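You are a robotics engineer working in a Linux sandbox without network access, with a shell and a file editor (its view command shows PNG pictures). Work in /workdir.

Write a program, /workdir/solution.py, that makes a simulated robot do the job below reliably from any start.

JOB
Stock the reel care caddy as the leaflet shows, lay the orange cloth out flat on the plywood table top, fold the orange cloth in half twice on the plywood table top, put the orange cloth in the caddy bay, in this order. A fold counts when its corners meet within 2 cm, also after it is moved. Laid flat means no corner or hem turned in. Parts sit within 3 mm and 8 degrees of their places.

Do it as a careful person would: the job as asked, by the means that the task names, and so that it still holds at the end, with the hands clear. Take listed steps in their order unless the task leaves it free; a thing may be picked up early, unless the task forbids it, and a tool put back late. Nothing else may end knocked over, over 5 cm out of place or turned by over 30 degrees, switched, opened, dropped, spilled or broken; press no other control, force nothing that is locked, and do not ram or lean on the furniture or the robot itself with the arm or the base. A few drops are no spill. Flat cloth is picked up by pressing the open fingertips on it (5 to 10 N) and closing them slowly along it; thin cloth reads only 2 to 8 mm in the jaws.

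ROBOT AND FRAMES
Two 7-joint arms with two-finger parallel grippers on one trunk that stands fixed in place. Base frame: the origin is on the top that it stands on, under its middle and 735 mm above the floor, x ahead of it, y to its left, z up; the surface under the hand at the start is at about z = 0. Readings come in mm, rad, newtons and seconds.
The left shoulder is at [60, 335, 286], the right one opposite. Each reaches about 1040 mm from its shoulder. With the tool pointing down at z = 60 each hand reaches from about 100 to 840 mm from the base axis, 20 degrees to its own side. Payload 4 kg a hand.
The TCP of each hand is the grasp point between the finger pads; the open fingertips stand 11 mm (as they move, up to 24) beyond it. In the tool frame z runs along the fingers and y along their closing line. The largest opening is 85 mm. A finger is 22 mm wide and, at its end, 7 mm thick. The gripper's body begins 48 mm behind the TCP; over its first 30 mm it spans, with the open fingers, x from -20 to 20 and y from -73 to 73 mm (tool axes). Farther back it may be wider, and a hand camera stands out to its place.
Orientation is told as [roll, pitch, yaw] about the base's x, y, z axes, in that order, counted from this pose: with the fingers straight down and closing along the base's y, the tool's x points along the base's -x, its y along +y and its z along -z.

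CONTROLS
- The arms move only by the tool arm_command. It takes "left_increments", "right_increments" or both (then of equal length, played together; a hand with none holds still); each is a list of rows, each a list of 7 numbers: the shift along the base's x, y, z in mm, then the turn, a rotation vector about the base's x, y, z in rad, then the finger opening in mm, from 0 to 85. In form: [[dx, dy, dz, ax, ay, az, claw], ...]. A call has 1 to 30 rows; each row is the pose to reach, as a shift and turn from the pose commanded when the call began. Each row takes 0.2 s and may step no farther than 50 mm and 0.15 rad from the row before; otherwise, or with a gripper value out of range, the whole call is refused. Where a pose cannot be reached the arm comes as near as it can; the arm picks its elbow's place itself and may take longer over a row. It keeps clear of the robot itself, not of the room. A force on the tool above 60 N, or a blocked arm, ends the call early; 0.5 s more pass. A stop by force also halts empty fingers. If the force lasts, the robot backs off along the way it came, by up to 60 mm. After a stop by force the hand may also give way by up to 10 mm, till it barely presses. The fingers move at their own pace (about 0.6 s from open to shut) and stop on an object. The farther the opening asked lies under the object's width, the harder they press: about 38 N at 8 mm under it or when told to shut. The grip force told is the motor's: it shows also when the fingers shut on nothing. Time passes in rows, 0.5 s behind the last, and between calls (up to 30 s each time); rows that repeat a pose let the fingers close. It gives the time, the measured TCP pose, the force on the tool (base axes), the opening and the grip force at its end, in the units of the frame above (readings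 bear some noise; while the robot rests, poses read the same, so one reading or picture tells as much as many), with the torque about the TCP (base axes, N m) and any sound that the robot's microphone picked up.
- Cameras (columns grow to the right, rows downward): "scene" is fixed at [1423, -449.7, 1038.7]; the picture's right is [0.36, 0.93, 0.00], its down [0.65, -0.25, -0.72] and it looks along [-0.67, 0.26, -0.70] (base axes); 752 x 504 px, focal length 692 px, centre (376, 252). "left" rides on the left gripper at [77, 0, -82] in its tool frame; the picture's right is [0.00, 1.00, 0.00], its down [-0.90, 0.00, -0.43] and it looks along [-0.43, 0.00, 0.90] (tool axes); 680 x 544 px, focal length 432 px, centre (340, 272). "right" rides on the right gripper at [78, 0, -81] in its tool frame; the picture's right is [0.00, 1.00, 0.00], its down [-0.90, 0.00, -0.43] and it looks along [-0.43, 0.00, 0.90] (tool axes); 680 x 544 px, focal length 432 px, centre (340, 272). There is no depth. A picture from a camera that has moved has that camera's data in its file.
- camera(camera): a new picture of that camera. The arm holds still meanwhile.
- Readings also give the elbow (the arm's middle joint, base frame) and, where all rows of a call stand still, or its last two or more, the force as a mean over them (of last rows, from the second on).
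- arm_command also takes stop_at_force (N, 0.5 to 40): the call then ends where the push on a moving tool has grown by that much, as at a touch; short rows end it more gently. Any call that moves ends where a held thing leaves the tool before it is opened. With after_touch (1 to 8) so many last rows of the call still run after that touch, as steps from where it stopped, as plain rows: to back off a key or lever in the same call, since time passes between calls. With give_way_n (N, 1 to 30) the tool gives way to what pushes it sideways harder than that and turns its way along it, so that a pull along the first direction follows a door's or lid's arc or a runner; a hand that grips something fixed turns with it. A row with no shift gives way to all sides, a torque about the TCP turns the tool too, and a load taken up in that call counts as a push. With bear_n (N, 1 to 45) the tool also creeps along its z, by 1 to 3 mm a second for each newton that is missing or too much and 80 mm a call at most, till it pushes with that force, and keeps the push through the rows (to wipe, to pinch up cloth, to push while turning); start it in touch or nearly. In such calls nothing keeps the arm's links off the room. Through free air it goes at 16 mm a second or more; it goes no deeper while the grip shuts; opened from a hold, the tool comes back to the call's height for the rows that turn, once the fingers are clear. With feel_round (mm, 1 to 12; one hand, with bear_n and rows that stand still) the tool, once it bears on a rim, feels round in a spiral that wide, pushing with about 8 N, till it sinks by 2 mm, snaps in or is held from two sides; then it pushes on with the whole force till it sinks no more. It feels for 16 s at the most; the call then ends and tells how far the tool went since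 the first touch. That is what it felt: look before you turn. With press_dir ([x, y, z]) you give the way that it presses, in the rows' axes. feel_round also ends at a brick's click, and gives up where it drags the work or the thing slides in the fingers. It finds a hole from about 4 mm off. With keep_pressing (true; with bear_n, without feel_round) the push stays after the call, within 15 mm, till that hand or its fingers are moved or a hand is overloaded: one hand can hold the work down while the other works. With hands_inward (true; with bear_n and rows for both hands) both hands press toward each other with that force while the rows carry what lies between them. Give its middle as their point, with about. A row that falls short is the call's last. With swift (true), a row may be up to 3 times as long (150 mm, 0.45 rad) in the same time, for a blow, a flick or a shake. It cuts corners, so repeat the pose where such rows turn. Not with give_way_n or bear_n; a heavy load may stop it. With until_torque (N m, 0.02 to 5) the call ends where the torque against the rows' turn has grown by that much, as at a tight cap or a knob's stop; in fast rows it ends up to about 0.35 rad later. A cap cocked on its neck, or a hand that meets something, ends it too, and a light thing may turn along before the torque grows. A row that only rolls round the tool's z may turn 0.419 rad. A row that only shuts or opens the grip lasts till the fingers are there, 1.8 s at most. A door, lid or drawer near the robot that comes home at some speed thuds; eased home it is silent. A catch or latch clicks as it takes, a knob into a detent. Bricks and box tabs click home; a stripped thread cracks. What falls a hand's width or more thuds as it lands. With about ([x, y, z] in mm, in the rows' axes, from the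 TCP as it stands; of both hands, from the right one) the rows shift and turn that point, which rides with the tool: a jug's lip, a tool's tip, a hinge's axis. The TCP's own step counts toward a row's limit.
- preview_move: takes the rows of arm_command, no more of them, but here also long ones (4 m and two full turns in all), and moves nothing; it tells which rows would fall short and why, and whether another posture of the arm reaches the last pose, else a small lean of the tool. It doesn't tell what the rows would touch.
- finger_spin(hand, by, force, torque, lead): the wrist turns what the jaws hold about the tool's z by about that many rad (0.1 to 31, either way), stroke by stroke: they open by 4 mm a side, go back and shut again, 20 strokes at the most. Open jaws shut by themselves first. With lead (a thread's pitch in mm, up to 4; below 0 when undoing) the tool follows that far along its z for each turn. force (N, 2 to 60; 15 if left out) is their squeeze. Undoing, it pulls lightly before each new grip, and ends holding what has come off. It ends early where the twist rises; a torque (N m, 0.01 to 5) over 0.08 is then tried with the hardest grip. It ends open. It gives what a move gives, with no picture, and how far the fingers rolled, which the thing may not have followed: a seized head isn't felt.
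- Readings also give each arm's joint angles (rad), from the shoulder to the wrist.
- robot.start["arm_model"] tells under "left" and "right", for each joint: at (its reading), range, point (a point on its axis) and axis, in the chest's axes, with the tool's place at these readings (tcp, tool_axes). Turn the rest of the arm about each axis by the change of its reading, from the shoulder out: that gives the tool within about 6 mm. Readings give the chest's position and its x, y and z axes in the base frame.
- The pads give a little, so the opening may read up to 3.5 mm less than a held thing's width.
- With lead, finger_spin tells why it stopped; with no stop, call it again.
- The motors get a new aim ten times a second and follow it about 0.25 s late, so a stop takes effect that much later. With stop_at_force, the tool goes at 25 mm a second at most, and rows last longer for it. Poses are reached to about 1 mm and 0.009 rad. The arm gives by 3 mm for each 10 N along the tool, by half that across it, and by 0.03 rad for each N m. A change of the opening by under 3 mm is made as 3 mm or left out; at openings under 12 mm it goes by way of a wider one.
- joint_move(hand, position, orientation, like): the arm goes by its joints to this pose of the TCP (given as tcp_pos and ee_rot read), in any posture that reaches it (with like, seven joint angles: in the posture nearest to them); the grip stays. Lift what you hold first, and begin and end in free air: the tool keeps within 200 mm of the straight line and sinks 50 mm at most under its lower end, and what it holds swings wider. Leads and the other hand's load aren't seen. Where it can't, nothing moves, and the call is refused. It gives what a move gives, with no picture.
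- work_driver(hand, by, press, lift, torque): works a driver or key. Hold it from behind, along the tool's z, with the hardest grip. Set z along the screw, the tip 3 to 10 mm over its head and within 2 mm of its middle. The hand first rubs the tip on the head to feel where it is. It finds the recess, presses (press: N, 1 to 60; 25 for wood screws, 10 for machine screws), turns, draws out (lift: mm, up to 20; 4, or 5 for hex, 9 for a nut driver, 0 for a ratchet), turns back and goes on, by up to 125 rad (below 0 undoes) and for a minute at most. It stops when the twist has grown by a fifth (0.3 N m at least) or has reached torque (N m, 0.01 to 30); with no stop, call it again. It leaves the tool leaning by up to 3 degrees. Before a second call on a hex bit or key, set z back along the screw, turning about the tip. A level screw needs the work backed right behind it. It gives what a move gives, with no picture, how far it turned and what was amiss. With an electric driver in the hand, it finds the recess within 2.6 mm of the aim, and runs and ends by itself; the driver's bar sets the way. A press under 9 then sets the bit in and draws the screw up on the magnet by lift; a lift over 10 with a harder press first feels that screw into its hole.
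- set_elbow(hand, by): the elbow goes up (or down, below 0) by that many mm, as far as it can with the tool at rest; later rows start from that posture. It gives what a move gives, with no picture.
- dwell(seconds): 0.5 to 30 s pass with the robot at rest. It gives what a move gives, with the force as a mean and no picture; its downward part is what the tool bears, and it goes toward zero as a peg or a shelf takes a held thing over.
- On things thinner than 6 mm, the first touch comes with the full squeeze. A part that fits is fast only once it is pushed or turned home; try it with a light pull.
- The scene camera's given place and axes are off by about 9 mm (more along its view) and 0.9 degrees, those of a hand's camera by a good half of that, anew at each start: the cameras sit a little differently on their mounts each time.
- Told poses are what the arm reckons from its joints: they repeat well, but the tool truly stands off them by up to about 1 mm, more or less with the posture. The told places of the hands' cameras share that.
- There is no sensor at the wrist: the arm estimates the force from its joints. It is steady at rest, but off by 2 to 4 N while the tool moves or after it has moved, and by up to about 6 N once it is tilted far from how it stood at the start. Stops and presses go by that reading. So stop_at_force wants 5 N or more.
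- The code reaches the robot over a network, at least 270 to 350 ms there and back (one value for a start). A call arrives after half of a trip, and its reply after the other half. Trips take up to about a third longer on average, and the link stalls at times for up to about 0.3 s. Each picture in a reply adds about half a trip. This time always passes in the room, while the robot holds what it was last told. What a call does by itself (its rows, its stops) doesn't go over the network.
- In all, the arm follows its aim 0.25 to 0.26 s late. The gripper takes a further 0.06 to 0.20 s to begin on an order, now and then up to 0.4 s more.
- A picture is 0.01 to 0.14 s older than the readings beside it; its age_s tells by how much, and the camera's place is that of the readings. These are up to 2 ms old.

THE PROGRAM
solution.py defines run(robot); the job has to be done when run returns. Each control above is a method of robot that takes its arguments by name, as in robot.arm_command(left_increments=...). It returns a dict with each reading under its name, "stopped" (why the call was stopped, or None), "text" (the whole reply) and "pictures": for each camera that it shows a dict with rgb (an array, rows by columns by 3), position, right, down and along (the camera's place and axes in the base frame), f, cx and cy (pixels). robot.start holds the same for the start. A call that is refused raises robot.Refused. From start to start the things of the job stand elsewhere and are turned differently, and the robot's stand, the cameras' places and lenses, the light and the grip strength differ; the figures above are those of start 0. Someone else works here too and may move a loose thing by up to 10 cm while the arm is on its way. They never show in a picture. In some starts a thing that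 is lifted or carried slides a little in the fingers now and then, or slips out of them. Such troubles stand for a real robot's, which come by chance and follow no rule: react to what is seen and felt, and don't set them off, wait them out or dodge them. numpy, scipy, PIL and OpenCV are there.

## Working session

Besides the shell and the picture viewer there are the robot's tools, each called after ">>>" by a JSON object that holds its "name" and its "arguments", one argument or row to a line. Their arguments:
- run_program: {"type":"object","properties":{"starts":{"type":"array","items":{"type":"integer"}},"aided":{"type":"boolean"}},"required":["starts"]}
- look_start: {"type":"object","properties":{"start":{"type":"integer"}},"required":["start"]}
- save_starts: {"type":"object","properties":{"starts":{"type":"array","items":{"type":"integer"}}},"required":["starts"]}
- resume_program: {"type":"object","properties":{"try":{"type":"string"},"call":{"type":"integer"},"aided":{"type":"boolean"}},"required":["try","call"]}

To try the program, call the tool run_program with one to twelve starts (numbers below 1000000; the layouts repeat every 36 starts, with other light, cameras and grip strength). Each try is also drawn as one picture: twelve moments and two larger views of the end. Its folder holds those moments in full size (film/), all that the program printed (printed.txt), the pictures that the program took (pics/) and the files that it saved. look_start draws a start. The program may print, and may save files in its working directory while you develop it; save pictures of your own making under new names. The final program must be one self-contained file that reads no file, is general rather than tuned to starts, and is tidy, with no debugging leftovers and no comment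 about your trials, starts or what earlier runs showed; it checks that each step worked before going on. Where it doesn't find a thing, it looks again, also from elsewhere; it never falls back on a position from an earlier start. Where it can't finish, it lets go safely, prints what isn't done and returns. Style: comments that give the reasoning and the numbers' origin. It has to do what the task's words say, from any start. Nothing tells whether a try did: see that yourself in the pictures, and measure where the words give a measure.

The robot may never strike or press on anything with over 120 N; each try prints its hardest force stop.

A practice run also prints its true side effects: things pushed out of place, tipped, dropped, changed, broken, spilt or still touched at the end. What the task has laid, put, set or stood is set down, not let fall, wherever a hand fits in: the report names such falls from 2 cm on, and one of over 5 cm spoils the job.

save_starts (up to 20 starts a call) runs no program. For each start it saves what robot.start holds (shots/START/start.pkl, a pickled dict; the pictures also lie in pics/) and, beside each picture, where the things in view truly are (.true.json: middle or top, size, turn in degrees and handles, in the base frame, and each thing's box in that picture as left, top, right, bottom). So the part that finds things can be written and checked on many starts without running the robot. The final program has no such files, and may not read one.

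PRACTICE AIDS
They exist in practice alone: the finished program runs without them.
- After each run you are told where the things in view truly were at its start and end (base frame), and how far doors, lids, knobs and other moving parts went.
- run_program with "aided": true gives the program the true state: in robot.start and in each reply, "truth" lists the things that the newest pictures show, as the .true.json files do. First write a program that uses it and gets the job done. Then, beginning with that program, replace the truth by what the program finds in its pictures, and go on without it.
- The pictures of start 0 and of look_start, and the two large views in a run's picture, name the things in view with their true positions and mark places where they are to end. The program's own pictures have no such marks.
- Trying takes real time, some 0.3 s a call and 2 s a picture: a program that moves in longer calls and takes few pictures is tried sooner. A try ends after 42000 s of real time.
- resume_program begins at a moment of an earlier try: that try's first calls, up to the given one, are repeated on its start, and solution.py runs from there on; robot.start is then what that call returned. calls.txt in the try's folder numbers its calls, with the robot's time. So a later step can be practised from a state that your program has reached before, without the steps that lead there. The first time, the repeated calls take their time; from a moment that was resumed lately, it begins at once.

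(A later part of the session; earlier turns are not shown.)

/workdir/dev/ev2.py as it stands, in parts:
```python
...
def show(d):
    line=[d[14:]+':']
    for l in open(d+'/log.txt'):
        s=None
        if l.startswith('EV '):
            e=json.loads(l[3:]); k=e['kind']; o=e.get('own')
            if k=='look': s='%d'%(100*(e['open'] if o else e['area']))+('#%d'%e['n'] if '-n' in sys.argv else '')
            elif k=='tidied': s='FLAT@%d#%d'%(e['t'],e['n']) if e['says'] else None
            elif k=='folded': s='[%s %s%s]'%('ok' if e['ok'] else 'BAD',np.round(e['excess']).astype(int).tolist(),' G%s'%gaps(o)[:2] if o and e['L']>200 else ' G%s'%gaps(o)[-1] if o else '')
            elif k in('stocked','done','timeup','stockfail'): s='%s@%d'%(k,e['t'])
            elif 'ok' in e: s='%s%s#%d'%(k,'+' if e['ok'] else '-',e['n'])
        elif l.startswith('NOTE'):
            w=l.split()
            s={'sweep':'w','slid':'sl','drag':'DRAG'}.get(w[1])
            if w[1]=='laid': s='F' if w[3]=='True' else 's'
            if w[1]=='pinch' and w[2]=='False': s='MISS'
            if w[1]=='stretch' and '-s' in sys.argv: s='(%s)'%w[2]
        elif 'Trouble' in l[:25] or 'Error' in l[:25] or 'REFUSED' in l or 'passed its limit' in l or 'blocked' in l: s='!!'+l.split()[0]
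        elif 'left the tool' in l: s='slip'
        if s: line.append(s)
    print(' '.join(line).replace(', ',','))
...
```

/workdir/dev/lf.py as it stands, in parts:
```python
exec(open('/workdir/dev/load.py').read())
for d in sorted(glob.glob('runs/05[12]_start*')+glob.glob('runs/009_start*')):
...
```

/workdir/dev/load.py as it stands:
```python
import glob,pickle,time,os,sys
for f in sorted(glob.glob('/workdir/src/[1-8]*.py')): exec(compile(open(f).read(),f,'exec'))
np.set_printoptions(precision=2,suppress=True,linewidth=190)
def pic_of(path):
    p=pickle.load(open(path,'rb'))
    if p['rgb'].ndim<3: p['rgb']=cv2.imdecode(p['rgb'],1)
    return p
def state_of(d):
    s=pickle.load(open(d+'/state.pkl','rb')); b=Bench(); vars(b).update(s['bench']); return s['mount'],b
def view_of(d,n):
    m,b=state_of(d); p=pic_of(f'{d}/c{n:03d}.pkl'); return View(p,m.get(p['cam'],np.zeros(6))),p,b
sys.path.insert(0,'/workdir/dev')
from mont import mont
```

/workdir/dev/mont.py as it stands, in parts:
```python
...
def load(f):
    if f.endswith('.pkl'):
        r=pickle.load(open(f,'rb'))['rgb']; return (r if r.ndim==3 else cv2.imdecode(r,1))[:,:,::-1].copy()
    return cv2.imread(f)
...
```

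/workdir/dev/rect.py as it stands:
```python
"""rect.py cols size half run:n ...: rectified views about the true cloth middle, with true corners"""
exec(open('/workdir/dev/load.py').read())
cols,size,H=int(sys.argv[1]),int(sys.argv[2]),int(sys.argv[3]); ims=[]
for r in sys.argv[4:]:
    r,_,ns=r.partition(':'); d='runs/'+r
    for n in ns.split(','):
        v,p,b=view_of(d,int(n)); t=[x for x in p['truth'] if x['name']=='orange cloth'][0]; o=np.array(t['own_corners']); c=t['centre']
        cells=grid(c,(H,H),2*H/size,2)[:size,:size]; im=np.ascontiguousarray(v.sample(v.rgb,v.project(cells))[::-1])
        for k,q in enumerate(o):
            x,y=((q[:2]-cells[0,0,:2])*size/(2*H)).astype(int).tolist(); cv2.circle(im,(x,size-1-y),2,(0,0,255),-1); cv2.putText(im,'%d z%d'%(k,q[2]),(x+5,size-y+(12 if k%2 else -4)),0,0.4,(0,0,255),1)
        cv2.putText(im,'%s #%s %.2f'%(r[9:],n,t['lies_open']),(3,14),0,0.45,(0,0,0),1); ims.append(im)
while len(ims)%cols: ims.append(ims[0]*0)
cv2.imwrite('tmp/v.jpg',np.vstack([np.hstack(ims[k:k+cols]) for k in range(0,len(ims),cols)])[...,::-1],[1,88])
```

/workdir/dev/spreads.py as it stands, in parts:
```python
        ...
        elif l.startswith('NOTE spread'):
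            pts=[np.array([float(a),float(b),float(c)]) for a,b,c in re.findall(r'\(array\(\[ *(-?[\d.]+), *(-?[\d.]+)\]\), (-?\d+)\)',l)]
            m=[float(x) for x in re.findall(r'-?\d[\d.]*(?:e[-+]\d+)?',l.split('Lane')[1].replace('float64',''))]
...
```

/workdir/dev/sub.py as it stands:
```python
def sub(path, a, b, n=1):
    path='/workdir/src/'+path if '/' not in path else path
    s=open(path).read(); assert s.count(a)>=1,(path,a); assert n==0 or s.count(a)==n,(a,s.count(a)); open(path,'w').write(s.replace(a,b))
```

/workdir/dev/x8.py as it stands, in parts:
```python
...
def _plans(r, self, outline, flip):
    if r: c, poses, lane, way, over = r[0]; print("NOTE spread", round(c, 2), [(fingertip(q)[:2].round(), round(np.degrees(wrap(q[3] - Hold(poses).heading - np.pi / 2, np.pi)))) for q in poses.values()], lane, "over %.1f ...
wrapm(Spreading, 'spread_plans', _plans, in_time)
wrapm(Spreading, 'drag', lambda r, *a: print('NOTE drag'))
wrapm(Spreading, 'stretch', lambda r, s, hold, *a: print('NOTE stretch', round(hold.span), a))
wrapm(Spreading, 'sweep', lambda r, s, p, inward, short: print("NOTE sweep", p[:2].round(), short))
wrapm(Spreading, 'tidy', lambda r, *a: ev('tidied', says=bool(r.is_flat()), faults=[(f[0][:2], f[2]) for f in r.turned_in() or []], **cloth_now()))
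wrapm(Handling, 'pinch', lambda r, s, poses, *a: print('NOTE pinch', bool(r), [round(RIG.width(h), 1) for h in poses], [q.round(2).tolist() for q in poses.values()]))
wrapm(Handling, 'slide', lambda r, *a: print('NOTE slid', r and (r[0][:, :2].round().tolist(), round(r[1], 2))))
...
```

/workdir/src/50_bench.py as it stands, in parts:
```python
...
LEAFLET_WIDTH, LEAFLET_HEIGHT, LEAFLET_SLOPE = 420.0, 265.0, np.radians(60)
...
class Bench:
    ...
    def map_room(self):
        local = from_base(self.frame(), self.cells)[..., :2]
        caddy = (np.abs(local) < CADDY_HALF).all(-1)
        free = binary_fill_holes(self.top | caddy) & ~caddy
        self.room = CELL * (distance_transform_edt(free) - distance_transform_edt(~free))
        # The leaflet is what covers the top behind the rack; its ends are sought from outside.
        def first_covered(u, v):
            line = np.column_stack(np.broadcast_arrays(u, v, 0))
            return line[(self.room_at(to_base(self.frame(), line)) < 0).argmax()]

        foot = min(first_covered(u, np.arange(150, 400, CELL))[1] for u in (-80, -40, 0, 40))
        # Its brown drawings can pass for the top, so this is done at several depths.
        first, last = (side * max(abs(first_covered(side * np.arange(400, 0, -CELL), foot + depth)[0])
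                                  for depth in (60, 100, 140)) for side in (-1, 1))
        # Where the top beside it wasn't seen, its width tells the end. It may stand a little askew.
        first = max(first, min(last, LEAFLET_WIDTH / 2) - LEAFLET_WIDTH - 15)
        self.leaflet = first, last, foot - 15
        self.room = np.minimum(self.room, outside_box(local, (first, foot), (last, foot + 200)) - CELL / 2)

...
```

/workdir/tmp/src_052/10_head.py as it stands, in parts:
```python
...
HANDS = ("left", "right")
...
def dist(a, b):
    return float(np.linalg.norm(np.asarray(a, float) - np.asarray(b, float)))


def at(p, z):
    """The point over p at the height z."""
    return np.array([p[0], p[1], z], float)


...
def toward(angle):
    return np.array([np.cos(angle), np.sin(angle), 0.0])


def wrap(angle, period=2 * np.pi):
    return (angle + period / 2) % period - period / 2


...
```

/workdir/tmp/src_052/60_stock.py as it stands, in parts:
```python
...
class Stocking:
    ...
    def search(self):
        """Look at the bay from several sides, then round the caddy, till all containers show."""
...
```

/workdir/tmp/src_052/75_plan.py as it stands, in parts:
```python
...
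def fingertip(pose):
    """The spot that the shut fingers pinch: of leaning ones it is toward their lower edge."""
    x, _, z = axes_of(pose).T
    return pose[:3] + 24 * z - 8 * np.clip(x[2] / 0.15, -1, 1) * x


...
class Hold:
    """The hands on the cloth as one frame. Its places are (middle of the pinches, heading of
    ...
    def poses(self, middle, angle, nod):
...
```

View /workdir/tmp/v.jpg

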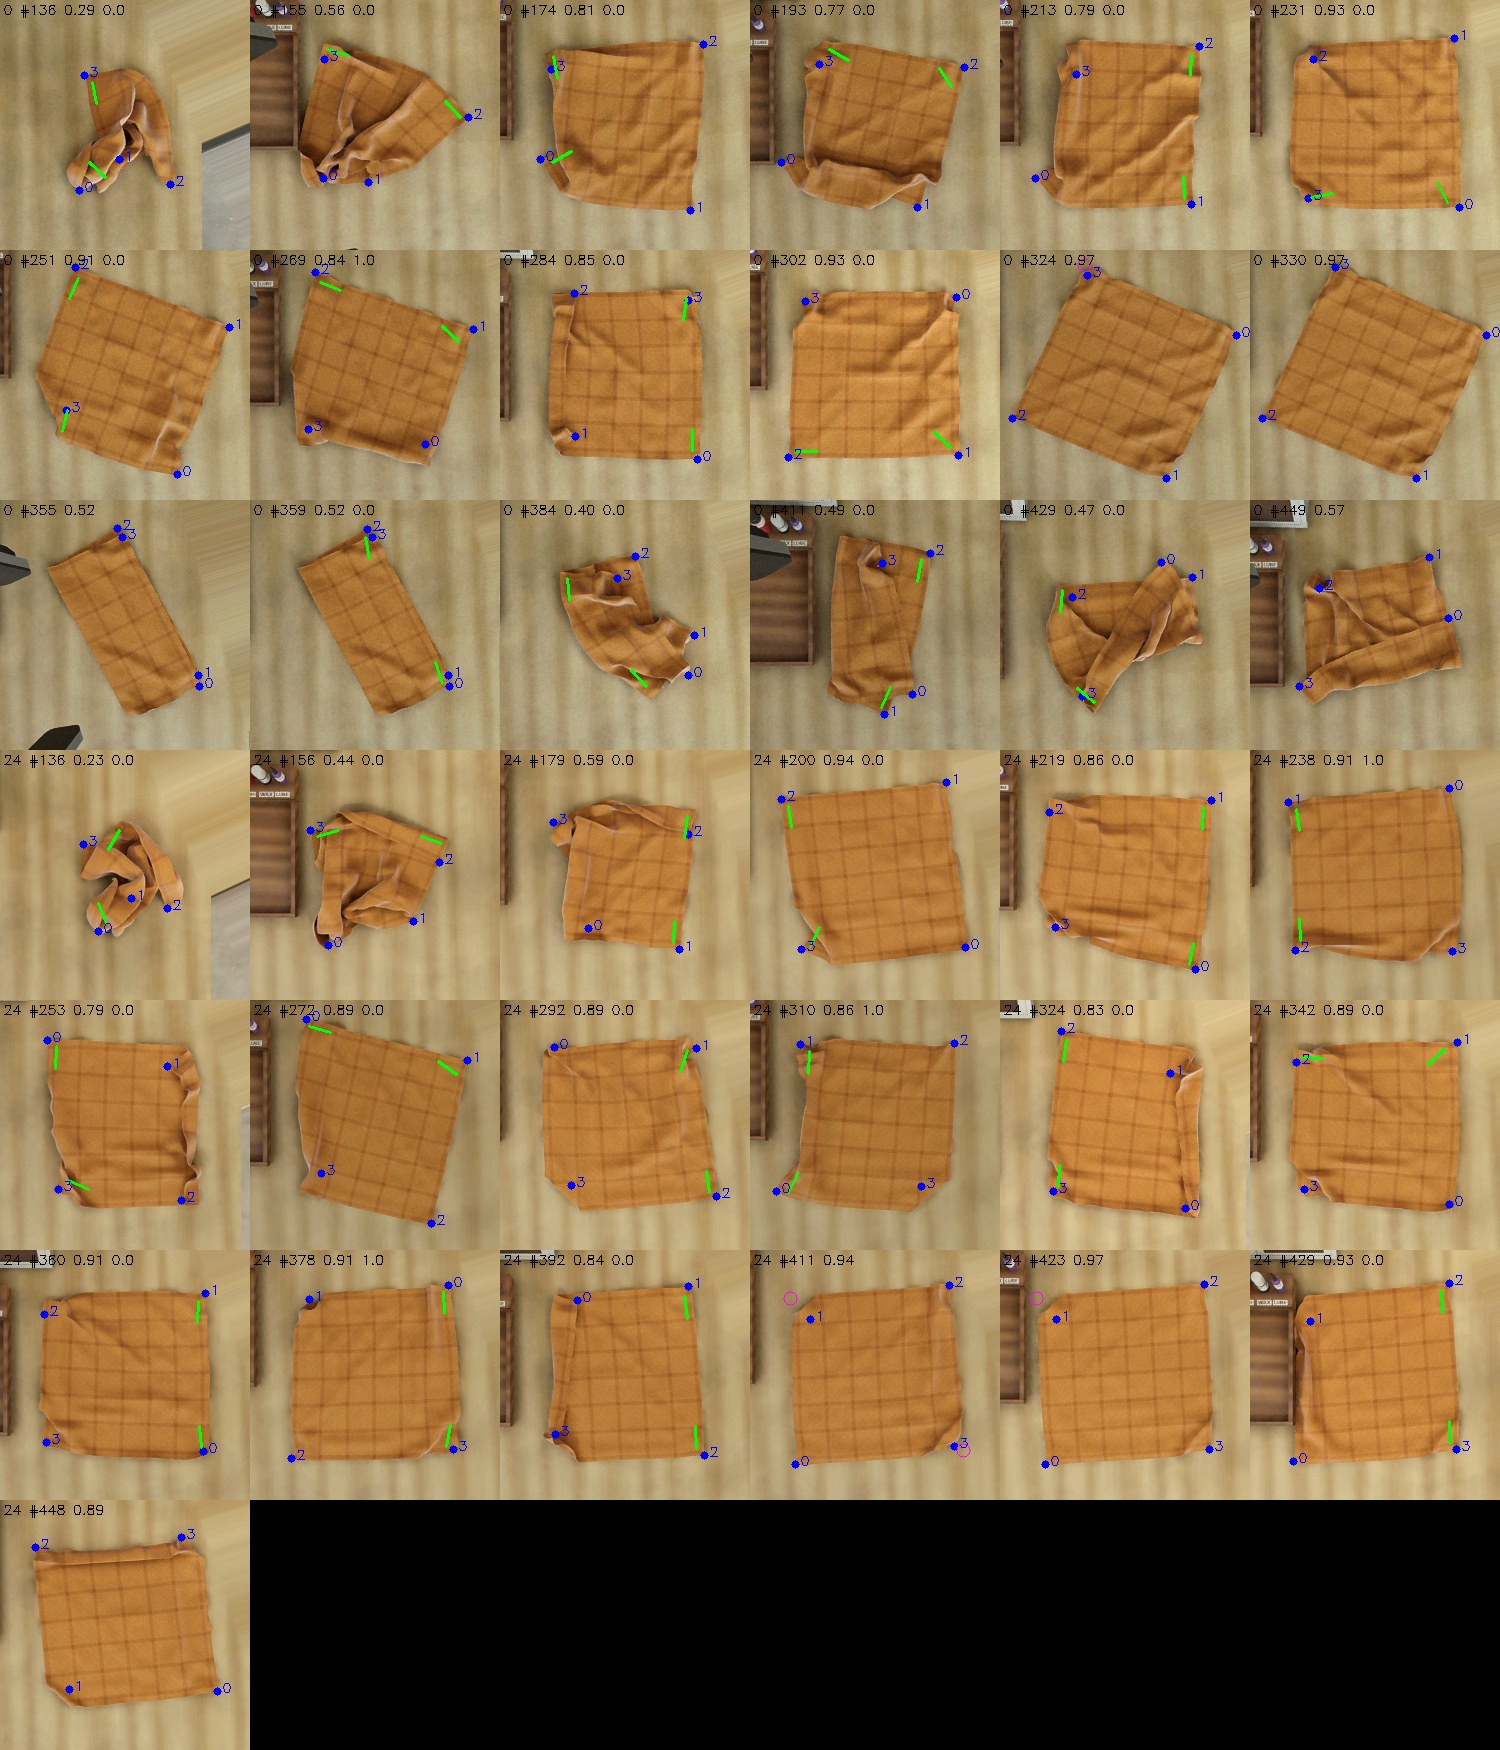

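```bash
cd /workdir; python3 - <<'E'
exec(open('dev/sub.py').read())
sub('50_bench.py','''        first = max(first, min(last, LEAFLET_WIDTH / 2) - LEAFLET_WIDTH - 15)
''','''        first = max(first, min(last, LEAFLET_WIDTH / 2) - LEAFLET_WIDTH - 15)
''')
E
cat > dev/tk.py <<'E'
"""tk.py globs: fate of the corners in lays that began with a nearly open cloth"""
exec(open('/workdir/dev/load.py').read())
import json,re
def state(e):
    o=np.array(e['own']); q=np.array(e['quad']); c=q.mean(0)
    out=[]
    for p in o:
        k=np.linalg.norm(q-p[:2],axis=1).argmin(); out.append((dist(q[k],p[:2]),p[2]))
    return out
for g in sys.argv[1:]:
  for d in sorted(glob.glob('runs/'+g)):
    pre=None; job=None
    for l in open(d+'/log.txt'):
        if l.startswith('NOTE spread'):
            m=re.search(r'middle=array\(\[([^\]]*)\]\), heading=np.float64\(([^)]*)\), trail=array\(\[([^\]]*)\]',l)
            job=dict(ang=[int(x) for x in re.findall(r'\]\), (-?\d+)\)',l)],mid=np.array(eval(m[1])),hd=float(m[2]),trail=np.array(eval(m[3])),over=float(l.split()[-1]),bear=[])
        elif job and l.startswith('NOTE pinch'): job['poses']=eval(l[l.index('[['):]); job['w']=eval(l[l.index('['):l.index(']')+1])
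        elif job and l.startswith('NOTE stretch'): job['span']=int(l.split()[2])
        elif job and ('left the tool' in l or l.startswith('NOTE drag')): job=None
        elif l.startswith('EV '):
            e=json.loads(l[3:])
            if e['kind']!='look': continue
            if job and pre and 'span' in job and pre['open']>0.75 and job['over']<0.5 and e['open']>0.7:
                a,b=state(pre),state(e); o=np.array(pre['own']); s=''
                hold=Hold({h:np.array(p) for h,p in zip(HANDS,job['poses'])}); hold.span=job['span']
                last=hold.heading+wrap(job['hd']-hold.heading); ps=hold.poses(at(job['mid'],14),last,0); held=[]
                for h,p,ang,w,side in zip(HANDS,job['poses'],job['ang'],job['w'],(-1,1)):
                    k=np.linalg.norm(o[:,:2]-fingertip(np.array(p))[:2],axis=1).argmin(); held.append(k)
                    out=toward(last)*side; lean=at(ps[h][4:6],0)
                    s+=' |%s d%2d a%3d w%.1f pl%.1f out%4.1f tr%4.1f  %2d/%2d->%2d/%2d'%(h[0],dist(o[k,:2],fingertip(np.array(p))[:2]),ang,w,np.hypot(*p[4:6]),lean@out,lean@job['trail'],*a[k],*b[k])
                s+=' || '+' '.join('%2d/%2d->%2d/%2d'%(*a[k],*b[k]) for k in range(4) if k not in held)
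                print('%-6s#%3d %d>%d sp%d'%(d[7]+'_'+d[14:],pre['n'],100*pre['open'],100*e['open'],job['span'])+s)
            pre=e; job=None
E
python3 dev/tk.py '052_*' '051_*' > tmp/tk.txt; wc -l tmp/tk.txt; cat tmp/tk.txt | head -110
```

```text
87 tmp/tk.txt
2_0   #174 81>77 sp149 |l d 8 a  8 w2.4 pl0.0 out 0.0 tr 0.0  34/ 2->50/ 4 |r d39 a-65 w2.4 pl0.0 out 0.0 tr 0.0  68/ 6->70/ 6 ||  7/ 4->35/ 5  9/ 1-> 3/ 1
2_0   #193 77>79 sp176 |l d39 a-18 w2.8 pl0.0 out 0.0 tr 0.2  50/ 4->65/ 5 |r d39 a-46 w2.4 pl0.7 out 0.5 tr-0.4   3/ 1-> 3/ 1 || 70/ 6->52/ 3 35/ 5-> 7/ 5
2_0   #213 79>93 sp215 |l d37 a  2 w2.1 pl0.7 out 0.0 tr 0.2   3/ 1->43/ 1 |r d34 a  8 w2.4 pl0.5 out 0.6 tr-0.5   7/ 5-> 1/ 1 || 52/ 3-> 2/ 2 65/ 5->36/ 1
2_0   #231 93>91 sp200 |l d24 a  8 w2.8 pl0.7 out-0.4 tr-0.2  36/ 1->72/ 6 |r d42 a-66 w2.4 pl0.6 out 0.3 tr 0.1   2/ 2->14/ 5 ||  1/ 1-> 1/ 1 43/ 1->15/ 1
2_0   #251 91>84 sp223 |l d37 a-20 w2.4 pl0.0 out 0.0 tr 0.0  15/ 1->16/ 1 |r d20 a-11 w2.1 pl0.0 out 0.0 tr 0.0  72/ 6->38/10 || 14/ 5->32/ 8  1/ 1-> 1/ 2
2_0   #284 85>93 sp219 |l d17 a-11 w2.8 pl0.6 out 0.0 tr 0.2  26/14->20/ 9 |r d36 a -3 w2.1 pl0.6 out 0.6 tr-0.4   6/ 1->11/ 1 || 61/ 6-> 1/ 6 40/ 3-> 3/ 9
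2_0   #302 93>97 sp235 |l d34 a -5 w2.4 pl0.7 out-0.3 tr-0.2   3/ 9-> 2/ 1 |r d40 a-47 w2.8 pl0.7 out 0.4 tr 0.1   1/ 6-> 6/ 4 || 11/ 1-> 5/ 6 20/ 9->17/11
2_11  #179 77>93 sp218 |l d35 a  2 w2.5 pl0.7 out 0.0 tr 0.2   6/ 1->48/ 1 |r d32 a -2 w2.8 pl0.5 out 0.6 tr-0.4   6/ 1-> 4/ 1 || 50/19-> 3/ 2 70/ 1-> 4/ 1
2_11  #197 93>94 sp226 |l d36 a -1 w2.5 pl0.7 out-0.4 tr-0.2   4/ 1->39/ 1 |r d42 a-44 w1.9 pl0.6 out 0.4 tr 0.1   3/ 2-> 9/ 1 ||  4/ 1-> 2/ 1 48/ 1->11/ 1
2_11  #217 94>87 sp203 |l d37 a -8 w2.8 pl0.1 out 0.0 tr 0.0  11/ 1-> 8/ 1 |r d23 a -3 w3.7 pl0.0 out 0.0 tr 0.0  39/ 1->42/ 1 ||  9/ 1->41/ 1  2/ 1-> 5/ 1
2_11  #307 76>79 sp186 |l d10 a -7 w2.8 pl0.5 out 0.0 tr 0.3  26/12->31/22 |r d33 a -2 w2.8 pl0.5 out 0.5 tr-0.5   5/ 4-> 4/ 5 || 38/ 2->37/ 2 55/ 1->44/ 3
2_11  #326 79>80 sp207 |l d36 a -8 w3.1 pl0.1 out 0.0 tr 0.0  31/22->22/23 |r d42 a  6 w4.0 pl0.0 out 0.0 tr 0.0  44/ 3->46/ 4 ||  4/ 5-> 0/ 4 37/ 2->42/ 1
2_11  #345 80>92 sp183 |l d35 a -1 w2.8 pl0.5 out 0.0 tr 0.3   0/ 4-> 7/ 7 |r d 8 a  3 w2.8 pl0.5 out 0.5 tr-0.5  42/ 1->50/ 1 || 46/ 4->14/ 4 22/23-> 8/12
2_11  #365 92>96 sp201 |l d40 a -3 w2.8 pl0.0 out 0.0 tr 0.0   7/ 7-> 6/ 1 |r d30 a -3 w2.8 pl0.0 out 0.0 tr 0.0   8/12-> 6/ 2 || 50/ 1->46/ 1 14/ 4->13/ 8
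2_11  #383 96>97 sp216 |l d37 a -2 w2.8 pl0.0 out 0.0 tr 0.0   6/ 1-> 3/ 1 |r d35 a -1 w2.8 pl0.0 out 0.0 tr 0.0   6/ 2-> 5/ 2 || 46/ 1->36/ 1 13/ 8-> 7/10
2_11  #421 82>87 sp244 |l d10 a 14 w3.7 pl0.5 out-0.3 tr-0.2  41/29->31/27 |r d36 a-63 w2.5 pl0.7 out 0.4 tr 0.1   8/ 1->47/ 1 || 50/10-> 4/ 3 52/ 3-> 4/ 1
2_13  #278 93>94 sp235 |l d45 a-48 w2.3 pl0.7 out 0.0 tr 0.2   1/ 1->10/ 4 |r d32 a -2 w2.8 pl0.6 out 0.6 tr-0.4   4/ 7-> 8/ 1 || 46/ 1-> 8/ 1  8/ 1->15/ 2
2_15  #232 91>99 sp217 |l d45 a-47 w2.3 pl0.4 out-0.1 tr 0.0   5/ 9-> 3/ 5 |r d34 a -5 w2.9 pl0.0 out 0.0 tr 0.0   6/ 1-> 1/ 2 || 13/ 1-> 3/ 6  8/ 1-> 0/ 1
2_17  #209 88>92 sp214 |l d37 a 18 w2.0 pl0.5 out-0.4 tr-0.2  16/14->16/ 7 |r d44 a-44 w2.4 pl0.6 out 0.4 tr 0.1   0/ 5->17/ 2 || 12/ 1-> 2/ 1 28/ 6-> 7/ 3
2_17  #229 92>93 sp180 |l d31 a  8 w2.8 pl0.1 out 0.0 tr 0.0   7/ 3-> 3/ 3 |r d38 a-19 w2.8 pl0.0 out 0.0 tr 0.0  16/ 7->47/ 1 || 17/ 2->15/18  2/ 1-> 4/ 1
2_17  #264 83>94 sp213 |l d35 a  2 w2.4 pl0.6 out 0.0 tr 0.2   3/ 1->46/ 1 |r d37 a  6 w2.0 pl0.5 out 0.5 tr-0.5   4/ 2-> 5/ 9 || 68/ 4-> 3/ 1 62/ 3-> 0/ 2
2_17  #290 99>88 sp217 |l d 4 a-17 w2.4 pl0.0 out 0.0 tr 0.0  43/ 1-> 9/ 1 |r d37 a  5 w2.8 pl0.0 out 0.0 tr 0.0   2/ 2-> 1/ 3 ||  1/ 3->11/ 1  2/ 1-> 1/ 1
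2_17  #308 88>90 sp232 |l d36 a -5 w2.8 pl0.5 out-0.3 tr-0.2   1/ 3->23/ 1 |r d41 a-69 w2.8 pl0.6 out 0.4 tr 0.1   1/ 1-> 3/ 1 || 11/ 1->13/10  9/ 1->38/ 3
2_17  #390 92>94 sp195 |l d30 a  5 w3.6 pl0.1 out 0.0 tr 0.0  13/18->12/13 |r d38 a-16 w2.0 pl0.0 out 0.0 tr 0.0   9/ 7->29/ 4 || 11/ 2-> 6/ 6  5/ 5-> 3/ 6
2_17  #409 94>90 sp203 |l d33 a  5 w2.4 pl0.7 out 0.0 tr 0.3   3/ 6->40/ 1 |r d37 a  5 w2.8 pl0.6 out 0.5 tr-0.5   6/ 6-> 2/ 7 || 29/ 4-> 7/ 1 12/13->10/17
2_19  #238 96>95 sp218 |l d39 a  3 w2.4 pl0.4 out-0.2 tr-0.1   5/ 1-> 2/ 1 |r d32 a  0 w2.8 pl0.0 out 0.0 tr 0.0   1/ 1-> 0/ 1 ||  9/ 6-> 6/ 4 49/ 1->43/ 1
2_19  #262 96>96 sp216 |l d35 a -1 w2.8 pl0.2 out-0.2 tr-0.1   3/ 1-> 2/ 1 |r d34 a  0 w2.8 pl0.0 out 0.0 tr 0.0   1/ 1-> 1/ 1 ||  7/ 4-> 5/ 4 49/ 1->42/ 1
2_19  #301 83>95 sp224 |l d29 a 16 w2.8 pl0.6 out-0.2 tr-0.1  16/10->21/ 1 |r d30 a 11 w2.4 pl0.0 out 0.0 tr 0.0   5/ 1-> 4/ 1 || 41/ 3-> 4/ 1 46/ 3-> 4/ 1
2_19  #321 95>88 sp211 |l d38 a 20 w2.0 pl0.1 out-0.1 tr-0.0   4/ 1-> 3/ 1 |r d31 a -4 w2.4 pl0.0 out 0.0 tr 0.0   4/ 1-> 3/ 1 ||  4/ 1-> 4/ 1 21/ 1->20/ 1
2_19  #340 88>88 sp212 |l d39 a 20 w2.4 pl0.1 out-0.1 tr-0.0   3/ 1-> 5/ 1 |r d33 a -6 w2.8 pl0.0 out 0.0 tr 0.0   3/ 1-> 0/ 1 ||  4/ 1-> 1/ 1 20/ 1->18/ 7
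2_19  #373 82>99 sp216 |l d38 a  2 w2.4 pl0.7 out-0.2 tr-0.1   1/ 3-> 5/ 4 |r d37 a  3 w2.8 pl0.0 out 0.0 tr 0.0   3/ 4-> 1/ 4 || 52/17-> 5/11 44/ 2-> 8/ 1
2_22  #362 91>92 sp217 |l d36 a  2 w3.1 pl0.6 out 0.0 tr 0.2   2/ 1->19/ 1 |r d34 a  4 w3.1 pl0.6 out 0.6 tr-0.4   4/ 7-> 3/ 1 || 10/ 2-> 8/ 1 25/10-> 9/13
2_22  #380 92>93 sp224 |l d35 a -3 w2.4 pl0.7 out-0.3 tr-0.3   8/ 1->10/ 1 |r d39 a-71 w2.4 pl0.5 out 0.5 tr 0.2   9/13->36/ 1 ||  3/ 1-> 2/ 2 19/ 1-> 1/ 5
2_22  #415 78>79 sp130 |l d34 a 22 w3.1 pl0.1 out-0.0 tr 0.9  69/12->65/10 |r d34 a  1 w2.4 pl0.4 out 0.0 tr 0.9   7/ 7-> 5/ 4 || 29/17->32/16 16/ 1->15/ 1
2_24  #200 94>86 sp198 |l d36 a -5 w2.8 pl0.0 out 0.0 tr 0.0   8/ 7->28/ 1 |r d33 a-37 w3.6 pl0.0 out 0.0 tr 0.0  35/ 1->27/ 1 ||  7/16->12/14  3/ 3-> 4/ 2
2_24  #219 86>91 sp217 |l d37 a  0 w2.0 pl0.6 out 0.0 tr 0.2   4/ 2-> 4/ 1 |r d29 a -6 w2.8 pl0.4 out 0.5 tr-0.4  12/14->12/ 2 || 28/ 1-> 3/ 3 27/ 1->22/ 1
2_24  #253 79>89 sp252 |l d35 a-14 w2.5 pl0.0 out 0.0 tr 0.0   6/ 1->19/ 1 |r d37 a 55 w2.5 pl0.0 out 0.0 tr 0.0  34/11->48/ 1 || 60/ 3-> 3/ 1 29/14-> 3/ 3
2_24  #272 89>89 sp218 |l d31 a  3 w2.5 pl0.0 out 0.0 tr 0.2  19/ 1->28/ 1 |r d37 a-19 w2.5 pl0.7 out 0.5 tr-0.4   3/ 1->19/ 1 ||  3/ 3-> 8/ 4 48/ 1->60/ 1
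2_24  #292 89>86 sp209 |l d32 a-29 w2.8 pl0.6 out 0.0 tr 0.2  19/ 1->16/ 1 |r d31 a -3 w2.5 pl0.6 out 0.5 tr-0.4   8/ 4-> 9/ 1 || 28/ 1->34/ 1 60/ 1->59/ 1
2_24  #324 83>89 sp202 |l d35 a -4 w2.8 pl0.0 out 0.0 tr 0.0   6/ 6->27/ 1 |r d31 a -1 w2.5 pl0.0 out 0.0 tr 0.0  18/ 1->24/ 1 || 28/ 3->22/22 66/18-> 4/ 1
2_24  #342 89>91 sp196 |l d46 a 44 w2.5 pl0.6 out 0.3 tr 0.3   4/ 1-> 5/ 2 |r d30 a -4 w3.6 pl0.0 out-0.0 tr-0.2  27/ 1->33/ 1 || 22/22->22/22 24/ 1->17/ 1
2_24  #360 91>91 sp188 |l d37 a -2 w2.0 pl0.5 out 0.0 tr 0.2   5/ 2->24/ 1 |r d27 a  5 w2.8 pl0.5 out 0.4 tr-0.3  22/22-> 6/10 || 33/ 1-> 6/ 9 17/ 1->16/ 1
2_24  #392 84>94 sp219 |l d39 a  2 w2.8 pl0.5 out 0.0 tr 0.2   5/ 6->53/ 1 |r d35 a -2 w2.5 pl0.5 out 0.5 tr-0.4   4/ 5-> 1/ 1 || 46/11-> 4/ 1 47/39->18/ 6
2_24  #429 93>89 sp204 |l d35 a -2 w2.5 pl0.4 out 0.0 tr 0.2   0/ 2->13/ 1 |r d33 a  0 w3.1 pl0.2 out 0.5 tr-0.4   9/10->35/11 ||  8/ 1-> 3/ 1 52/ 2->49/ 1
2_28  #302 93>93 sp201 |l d27 a 16 w2.9 pl0.0 out-0.3 tr-0.2  24/ 1->12/ 1 |r d36 a  6 w1.9 pl0.0 out 0.2 tr 0.1   9/ 1-> 5/ 1 ||  3/ 2-> 8/ 1 15/ 1->27/ 1
2_28  #321 93>80 sp245 |l d37 a 12 w2.9 pl0.0 out 0.0 tr 0.2   8/ 1->36/ 1 |r d24 a-36 w2.4 pl0.6 out 0.6 tr-0.5  27/ 1->56/ 1 ||  5/ 1-> 7/ 1 12/ 1->17/ 1
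2_28  #340 80>93 sp210 |l d35 a  2 w8.4 pl0.0 out-0.3 tr-0.2  36/ 1->13/ 4 |r d31 a  8 w2.9 pl0.0 out 0.3 tr 0.1  17/ 1->23/ 1 || 56/ 1->71/ 1  7/ 1-> 5/ 1
2_28  #433 88>94 sp212 |l d36 a-16 w2.9 pl0.1 out-0.3 tr-0.2   8/ 2-> 9/ 1 |r d37 a  4 w2.4 pl0.0 out 0.3 tr 0.1   3/ 5->27/ 2 || 10/ 1-> 4/ 1 53/12->17/12
2_6   #198 83>90 sp202 |l d44 a 28 w2.4 pl0.0 out 0.0 tr 0.0  32/ 1->51/ 1 |r d28 a-13 w2.7 pl0.0 out 0.0 tr 0.0  26/18->25/ 1 || 48/14->46/14 13/ 1-> 3/ 1
2_6   #216 90>91 sp186 |l d36 a  3 w2.7 pl0.7 out 0.0 tr 0.4   3/ 1->44/ 1 |r d24 a 18 w2.1 pl0.6 out 0.5 tr-0.6  46/14->49/10 || 25/ 1-> 7/ 1 51/ 1->27/ 1
2_6   #300 85>77 sp226 |l d36 a 14 w3.6 pl0.1 out 0.0 tr 0.0  64/10->58/ 9 |r d36 a 15 w2.7 pl0.0 out 0.0 tr 0.0  18/ 1->25/ 1 || 50/14->52/15  4/ 1->39/ 1
2_6   #318 77>75 sp127 |l d24 a -8 w3.9 pl0.5 out-0.0 tr 0.9  39/ 1->47/ 1 |r d36 a-40 w3.6 pl0.2 out 0.0 tr 0.9  58/ 9->62/18 || 25/ 1->22/ 1 52/15->54/15
2_6   #401 81>81 sp189 |l d15 a -7 w2.7 pl0.0 out 0.0 tr 0.0  17/ 1->22/ 1 |r d38 a  4 w2.7 pl0.0 out 0.0 tr 0.0   5/ 7-> 6/ 3 || 50/16->49/16 24/ 1->30/ 1
2_6   #420 81>92 sp215 |l d18 a-24 w2.7 pl0.0 out 0.0 tr 0.0  22/ 1->23/ 1 |r d39 a 10 w2.7 pl0.0 out 0.0 tr 0.0   6/ 3-> 7/ 5 || 49/16->45/18 30/ 1->22/ 1
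2_9   #214 80>88 sp205 |l d14 a-16 w3.3 pl0.0 out 0.0 tr 0.0  34/ 1->11/ 5 |r d21 a 14 w2.4 pl0.0 out 0.0 tr 0.0  54/ 1->21/ 1 || 32/19->18/15  9/ 2-> 5/ 1
2_9   #233 88>83 sp199 |l d33 a  3 w2.4 pl0.6 out 0.0 tr 0.2   5/ 1->17/ 2 |r d41 a -4 w2.9 pl0.5 out 0.5 tr-0.5  18/15-> 4/ 5 || 11/ 5->40/ 4 21/ 1->34/ 1
2_9   #252 83>84 sp202 |l d43 a  3 w2.0 pl0.7 out 0.0 tr 0.2   4/ 5-> 7/ 2 |r d18 a-18 w2.0 pl0.6 out 0.5 tr-0.4  34/ 1-> 1/11 || 17/ 2-> 1/ 1 40/ 4-> 9/ 7
2_9   #287 84>96 sp212 |l d38 a -1 w2.9 pl0.7 out-0.4 tr-0.2   3/ 1-> 3/ 1 |r d45 a-57 w2.4 pl0.6 out 0.4 tr 0.1   7/ 1-> 8/ 1 || 56/ 3-> 1/ 1 35/10-> 7/ 1
1_0   #226 84>96 sp215 |l d36 a  0 w2.4 pl0.2 out-0.4 tr-0.2   1/ 6-> 2/ 6 |r d36 a  4 w2.8 pl0.0 out 0.3 tr 0.1   1/ 1-> 8/ 1 || 76/ 2-> 2/ 1 53/ 3-> 4/ 1
1_10  #182 95>96 sp224 |l d40 a-23 w2.0 pl0.7 out 0.0 tr 0.2   1/ 1->17/ 3 |r d35 a -4 w4.1 pl0.6 out 0.6 tr-0.4   3/ 1-> 1/ 1 || 39/ 1-> 9/ 1  6/ 1-> 5/ 1
1_13  #230 93>87 sp186 |l d21 a  6 w2.8 pl0.1 out 0.0 tr 0.0  21/ 1->54/ 1 |r d31 a -4 w3.2 pl0.0 out 0.0 tr 0.0  18/ 1->10/ 1 ||  9/ 1->12/ 1 11/ 1-> 8/ 1
1_13  #245 87>80 sp151 |l d12 a 11 w2.8 pl0.0 out 0.0 tr 0.0  54/ 1->94/ 1 |r d32 a -4 w3.2 pl0.0 out 0.0 tr 0.0  10/ 1->12/ 1 || 12/ 1->49/ 1  8/ 1-> 8/ 1
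1_13  #260 80>90 sp200 |l d19 a -4 w2.3 pl0.5 out-0.4 tr-0.2  12/ 1->46/ 1 |r d44 a-47 w2.8 pl0.6 out 0.3 tr 0.1   8/ 1->73/ 1 || 49/ 1-> 4/ 1 94/ 1-> 8/ 1
1_15  #176 91>97 sp209 |l d39 a  1 w2.3 pl0.0 out-0.3 tr-0.1   4/ 2-> 2/ 1 |r d30 a  0 w2.3 pl0.0 out 0.0 tr 0.0  10/12-> 6/ 2 || 43/ 7-> 3/ 8  8/ 2-> 0/ 4
1_15  #350 83>97 sp200 |l d33 a 11 w2.0 pl0.2 out-0.1 tr 0.0  15/10->16/11 |r d31 a -2 w2.9 pl0.0 out 0.0 tr 0.0   4/ 4-> 4/ 2 || 40/11-> 4/ 1 44/ 2-> 7/ 1
1_2   #191 84>97 sp237 |l d36 a -1 w8.0 pl0.4 out-0.3 tr-0.2   3/ 6-> 1/ 2 |r d45 a-67 w2.3 pl0.6 out 0.4 tr 0.1   3/ 3->12/15 || 64/ 3-> 1/10 17/ 1-> 5/ 1
1_22  #261 84>97 sp224 |l d37 a 76 w2.1 pl0.7 out 0.0 tr 0.0  11/14->15/13 |r d32 a  2 w2.8 pl0.4 out 0.0 tr 0.0   4/ 1->13/ 1 || 25/15-> 4/ 1 78/39-> 0/ 1
1_22  #291 84>86 sp218 |l d16 a 17 w2.4 pl0.7 out-0.1 tr 0.0  22/ 1->18/ 1 |r d35 a -5 w2.8 pl0.6 out 0.6 tr-0.4   2/ 1-> 3/ 2 || 48/ 4->38/ 1 60/ 3-> 5/ 7
1_22  #362 83>94 sp218 |l d38 a  2 w4.9 pl0.7 out 0.0 tr 0.2   5/ 1->36/ 1 |r d36 a 16 w3.1 pl0.5 out 0.6 tr-0.5  14/ 6-> 4/ 2 ||  8/16-> 5/ 9 27/10->25/ 1
1_24  #198 85>87 sp197 |l d36 a 35 w2.5 pl0.2 out-0.3 tr-0.2  34/ 1->27/ 1 |r d37 a-25 w2.5 pl0.5 out 0.1 tr 0.0  13/14->51/ 1 || 35/21->37/21 29/ 1-> 4/ 1
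1_24  #214 87>85 sp194 |l d37 a -5 w2.8 pl0.0 out 0.0 tr 0.0   4/ 1-> 5/ 2 |r d41 a 29 w2.8 pl0.0 out 0.0 tr 0.0  27/ 1->22/ 1 || 51/ 1->38/ 1 37/21->36/21
1_24  #257 84>84 sp233 |l d44 a  1 w3.1 pl0.2 out-0.3 tr-0.2  40/ 5->41/16 |r d28 a-35 w2.5 pl0.5 out 0.2 tr 0.1  23/12->15/31 || 19/ 1->22/ 1  5/ 1-> 2/ 1
1_24  #296 80>90 sp215 |l d21 a 14 w2.8 pl0.5 out 0.0 tr 0.1  18/12->21/11 |r d35 a -8 w2.8 pl0.4 out 0.5 tr-0.4   6/ 2-> 5/ 1 || 46/ 3-> 3/ 1 21/30->12/ 4
1_24  #311 90>96 sp201 |l d35 a -1 w2.5 pl0.4 out-0.3 tr-0.2   3/ 1-> 1/ 2 |r d37 a  1 w2.8 pl0.5 out 0.1 tr 0.0  12/ 4->10/ 1 ||  5/ 1-> 1/ 1 21/11->11/19
1_28  #207 86>93 sp209 |l d39 a-13 w2.9 pl0.7 out 0.0 tr 0.2  16/ 1->24/ 1 |r d36 a -3 w2.9 pl0.6 out 0.6 tr-0.4   4/ 1-> 3/ 1 || 36/29-> 4/ 1 19/27->18/28
1_28  #222 93>94 sp227 |l d34 a -7 w2.4 pl0.7 out-0.4 tr-0.2   4/ 1->49/ 1 |r d25 a-67 w2.9 pl0.5 out 0.4 tr 0.1  18/28->18/18 ||  3/ 1-> 3/ 1 24/ 1-> 6/ 1
1_28  #268 93>91 sp220 |l d35 a  8 w2.9 pl0.7 out 0.0 tr 0.2  19/ 3->19/ 2 |r d33 a -3 w2.4 pl0.6 out 0.6 tr-0.4   4/ 8-> 5/ 4 ||  8/ 1-> 7/ 1 18/ 1->16/ 1
1_28  #284 91>86 sp203 |l d23 a -8 w4.0 pl0.0 out 0.0 tr 0.0  19/ 2-> 8/11 |r d36 a  4 w1.9 pl0.0 out 0.0 tr 0.0   7/ 1-> 6/ 1 ||  5/ 4->24/ 1 16/ 1-> 4/ 1
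1_28  #312 79>95 sp218 |l d36 a -2 w2.9 pl0.1 out 0.0 tr 0.0   4/ 1-> 1/ 1 |r d30 a  3 w2.9 pl0.0 out 0.0 tr 0.0  13/11-> 5/10 || 63/13-> 1/ 1 65/16-> 1/ 1
1_3   #272 80>93 sp206 |l d35 a -3 w2.9 pl0.0 out-0.3 tr-0.2   2/ 1-> 2/ 1 |r d39 a  4 w2.2 pl0.0 out 0.3 tr 0.1   5/ 1->58/ 2 || 55/ 3-> 2/ 4 66/10->22/13
1_3   #288 93>97 sp215 |l d33 a  2 w2.5 pl0.0 out-0.3 tr-0.2   2/ 4-> 2/ 1 |r d39 a -2 w2.9 pl0.0 out 0.3 tr 0.1   2/ 1-> 7/ 1 || 58/ 2-> 6/ 1 22/13->14/12
1_9   #203 87>82 sp167 |l d14 a  9 w2.4 pl0.0 out 0.0 tr 0.0  18/ 1->30/ 1 |r d36 a -2 w4.4 pl0.0 out 0.0 tr 0.0  26/ 2->26/ 1 || 20/29->20/30  2/ 1->47/ 1
1_9   #218 82>91 sp201 |l d38 a  5 w2.9 pl0.6 out 0.0 tr 0.2  47/ 1->43/ 1 |r d32 a -3 w2.4 pl0.6 out 0.5 tr-0.5  20/30->16/ 3 || 26/ 1->12/17 30/ 1->29/ 1
1_9   #248 93>88 sp200 |l d33 a  0 w2.4 pl0.5 out 0.0 tr 0.2   9/ 5->37/ 1 |r d28 a-11 w3.3 pl0.7 out 0.5 tr-0.4  26/13->25/12 ||  3/ 1->10/ 1 88/ 7->16/ 1
1_9   #263 88>92 sp225 |l d21 a -2 w2.4 pl0.1 out 0.0 tr 0.0  37/ 1->40/ 2 |r d37 a 14 w2.4 pl0.0 out 0.0 tr 0.0  16/ 1-> 8/ 1 || 10/ 1-> 5/ 5 25/12->18/12
1_9   #278 92>95 sp209 |l d33 a 10 w2.4 pl0.4 out-0.4 tr-0.2   8/ 1-> 4/ 1 |r d49 a-49 w2.0 pl0.6 out 0.3 tr 0.1   5/ 5->31/12 || 40/ 2-> 2/ 1 18/12->18/12
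1_9   #317 78>98 sp219 |l d26 a -7 w2.9 pl0.1 out 0.0 tr 0.0  12/ 1-> 4/ 1 |r d32 a 10 w2.9 pl0.0 out 0.0 tr 0.0  14/13-> 3/ 9 || 33/ 1->14/26 35/ 5-> 1/ 9
```

```bash
cd /workdir; for s in 0 13 22 28 19 9 15; do echo "== $s"; grep -n 'landed\|"folded"' runs/052_start$s/log.txt | python3 -c "
import sys,json,numpy as np
for l in sys.stdin:
    e=json.loads(l[l.index('EV ')+3:]); o=np.array(e['own']).astype(int)
    if e['kind']=='landed' or e['L']>200: print(e['kind'],e['n'],np.round(e.get('lane',0),2).tolist(),e.get('w',''),o.tolist(),e['top'])
"; done; python3 dev/rect.py 6 260 200 052_start0:330,355 052_start13:303,341 052_start22:261,285 052_start28:220,245,469,500 052_start19:393,429 052_start9:384,409 052_start15:252,289
```

```text
== 0
landed 342 [770.0, -130.0, -1.05] [2.4, 2.4] [[966, -214, 5], [958, -199, 1], [813, 73, 8], [822, 57, 14]] 26.0
landed 350 [770.0, -130.0, -1.05] [2.4, 2.4] [[964, -216, 4], [962, -196, 3], [813, 73, 8], [822, 57, 14]] 25.0
folded 355 0  [[964, -216, 3], [962, -196, 1], [813, 73, 8], [822, 57, 14]] 15.0
== 13
landed 324 [770.0, -130.0, -1.05] [2.1, 2.1] [[811, 73, 4], [827, 54, 5], [961, -216, 1], [919, -166, 16]] 22.0
landed 333 [770.0, -130.0, -1.05] [2.1, 2.1] [[813, 74, 4], [826, 54, 6], [959, -219, 1], [928, -188, 12]] 23.0
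folded 341 0  [[812, 73, 4], [825, 53, 6], [964, -215, 1], [929, -186, 11]] 23.0
== 22
landed 273 [790.0, -30.0, -1.57] [2.1, 2.4] [[668, 139, 1], [639, 110, 8], [661, -197, 6], [649, -169, 4]] 24.0
landed 280 [790.0, -30.0, -1.57] [2.1, 2.4] [[667, 139, 1], [641, 115, 8], [659, -197, 4], [649, -170, 3]] 25.0
folded 285 0  [[670, 139, 1], [642, 115, 8], [659, -197, 4], [649, -170, 3]] 22.0
== 28
landed 233 [790.0, -110.0, -1.57] [1.9, 2.4] [[660, -273, 1], [639, 38, 1], [671, 57, 4], [654, -248, 17]] 29.0
landed 240 [790.0, -110.0, -1.57] [1.9, 2.4] [[660, -276, 1], [640, 38, 1], [671, 58, 3], [655, -246, 18]] 28.0
folded 245 0  [[660, -276, 1], [639, 38, 1], [670, 58, 3], [654, -246, 17]] 23.0
landed 483 [770.0, -150.0, -1.05] [2.4, 2.4] [[808, 56, 1], [969, -213, 1], [971, -219, 3], [812, 45, 14]] 24.0
landed 492 [770.0, -150.0, -1.05] [2.4, 2.4] [[809, 57, 1], [969, -213, 1], [971, -221, 3], [814, 45, 14]] 23.0
folded 500 0  [[809, 57, 1], [969, -213, 1], [971, -221, 3], [814, 44, 14]] 17.0
== 19
landed 417 [490.0, -410.0, -0.26] [2.4, 2.4] [[604, -586, 2], [613, -521, 5], [301, -505, 5], [307, -508, 7]] 22.0
landed 424 [490.0, -410.0, -0.26] [2.4, 2.4] [[605, -584, 3], [613, -521, 4], [301, -504, 6], [307, -507, 8]] 23.0
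folded 429 0  [[605, -585, 3], [613, -521, 4], [301, -505, 6], [308, -507, 7]] 18.0
== 9
landed 397 [790.0, -50.0, -1.57] [2.4, 2.4] [[657, -209, 12], [669, -204, 1], [665, 107, 1], [651, 97, 9]] 26.0
landed 404 [790.0, -50.0, -1.57] [2.4, 2.4] [[657, -209, 10], [665, -196, 1], [653, 104, 1], [653, 98, 12]] 26.0
folded 409 0  [[655, -209, 10], [663, -196, 1], [653, 104, 1], [652, 98, 12]] 18.0
== 15
landed 279 [510.0, -390.0, -0.26] [2.3, 2.0] [[624, -566, 1], [325, -484, 1], [319, -482, 10], [621, -565, 3]] 23.0
landed 286 [510.0, -390.0, -0.26] [2.3, 2.0] [[626, -565, 1], [324, -484, 1], [319, -483, 8], [621, -566, 3]] 23.0
folded 289 0  [[626, -565, 1], [324, -484, 1], [319, -483, 8], [622, -565, 4]] 13.0
```

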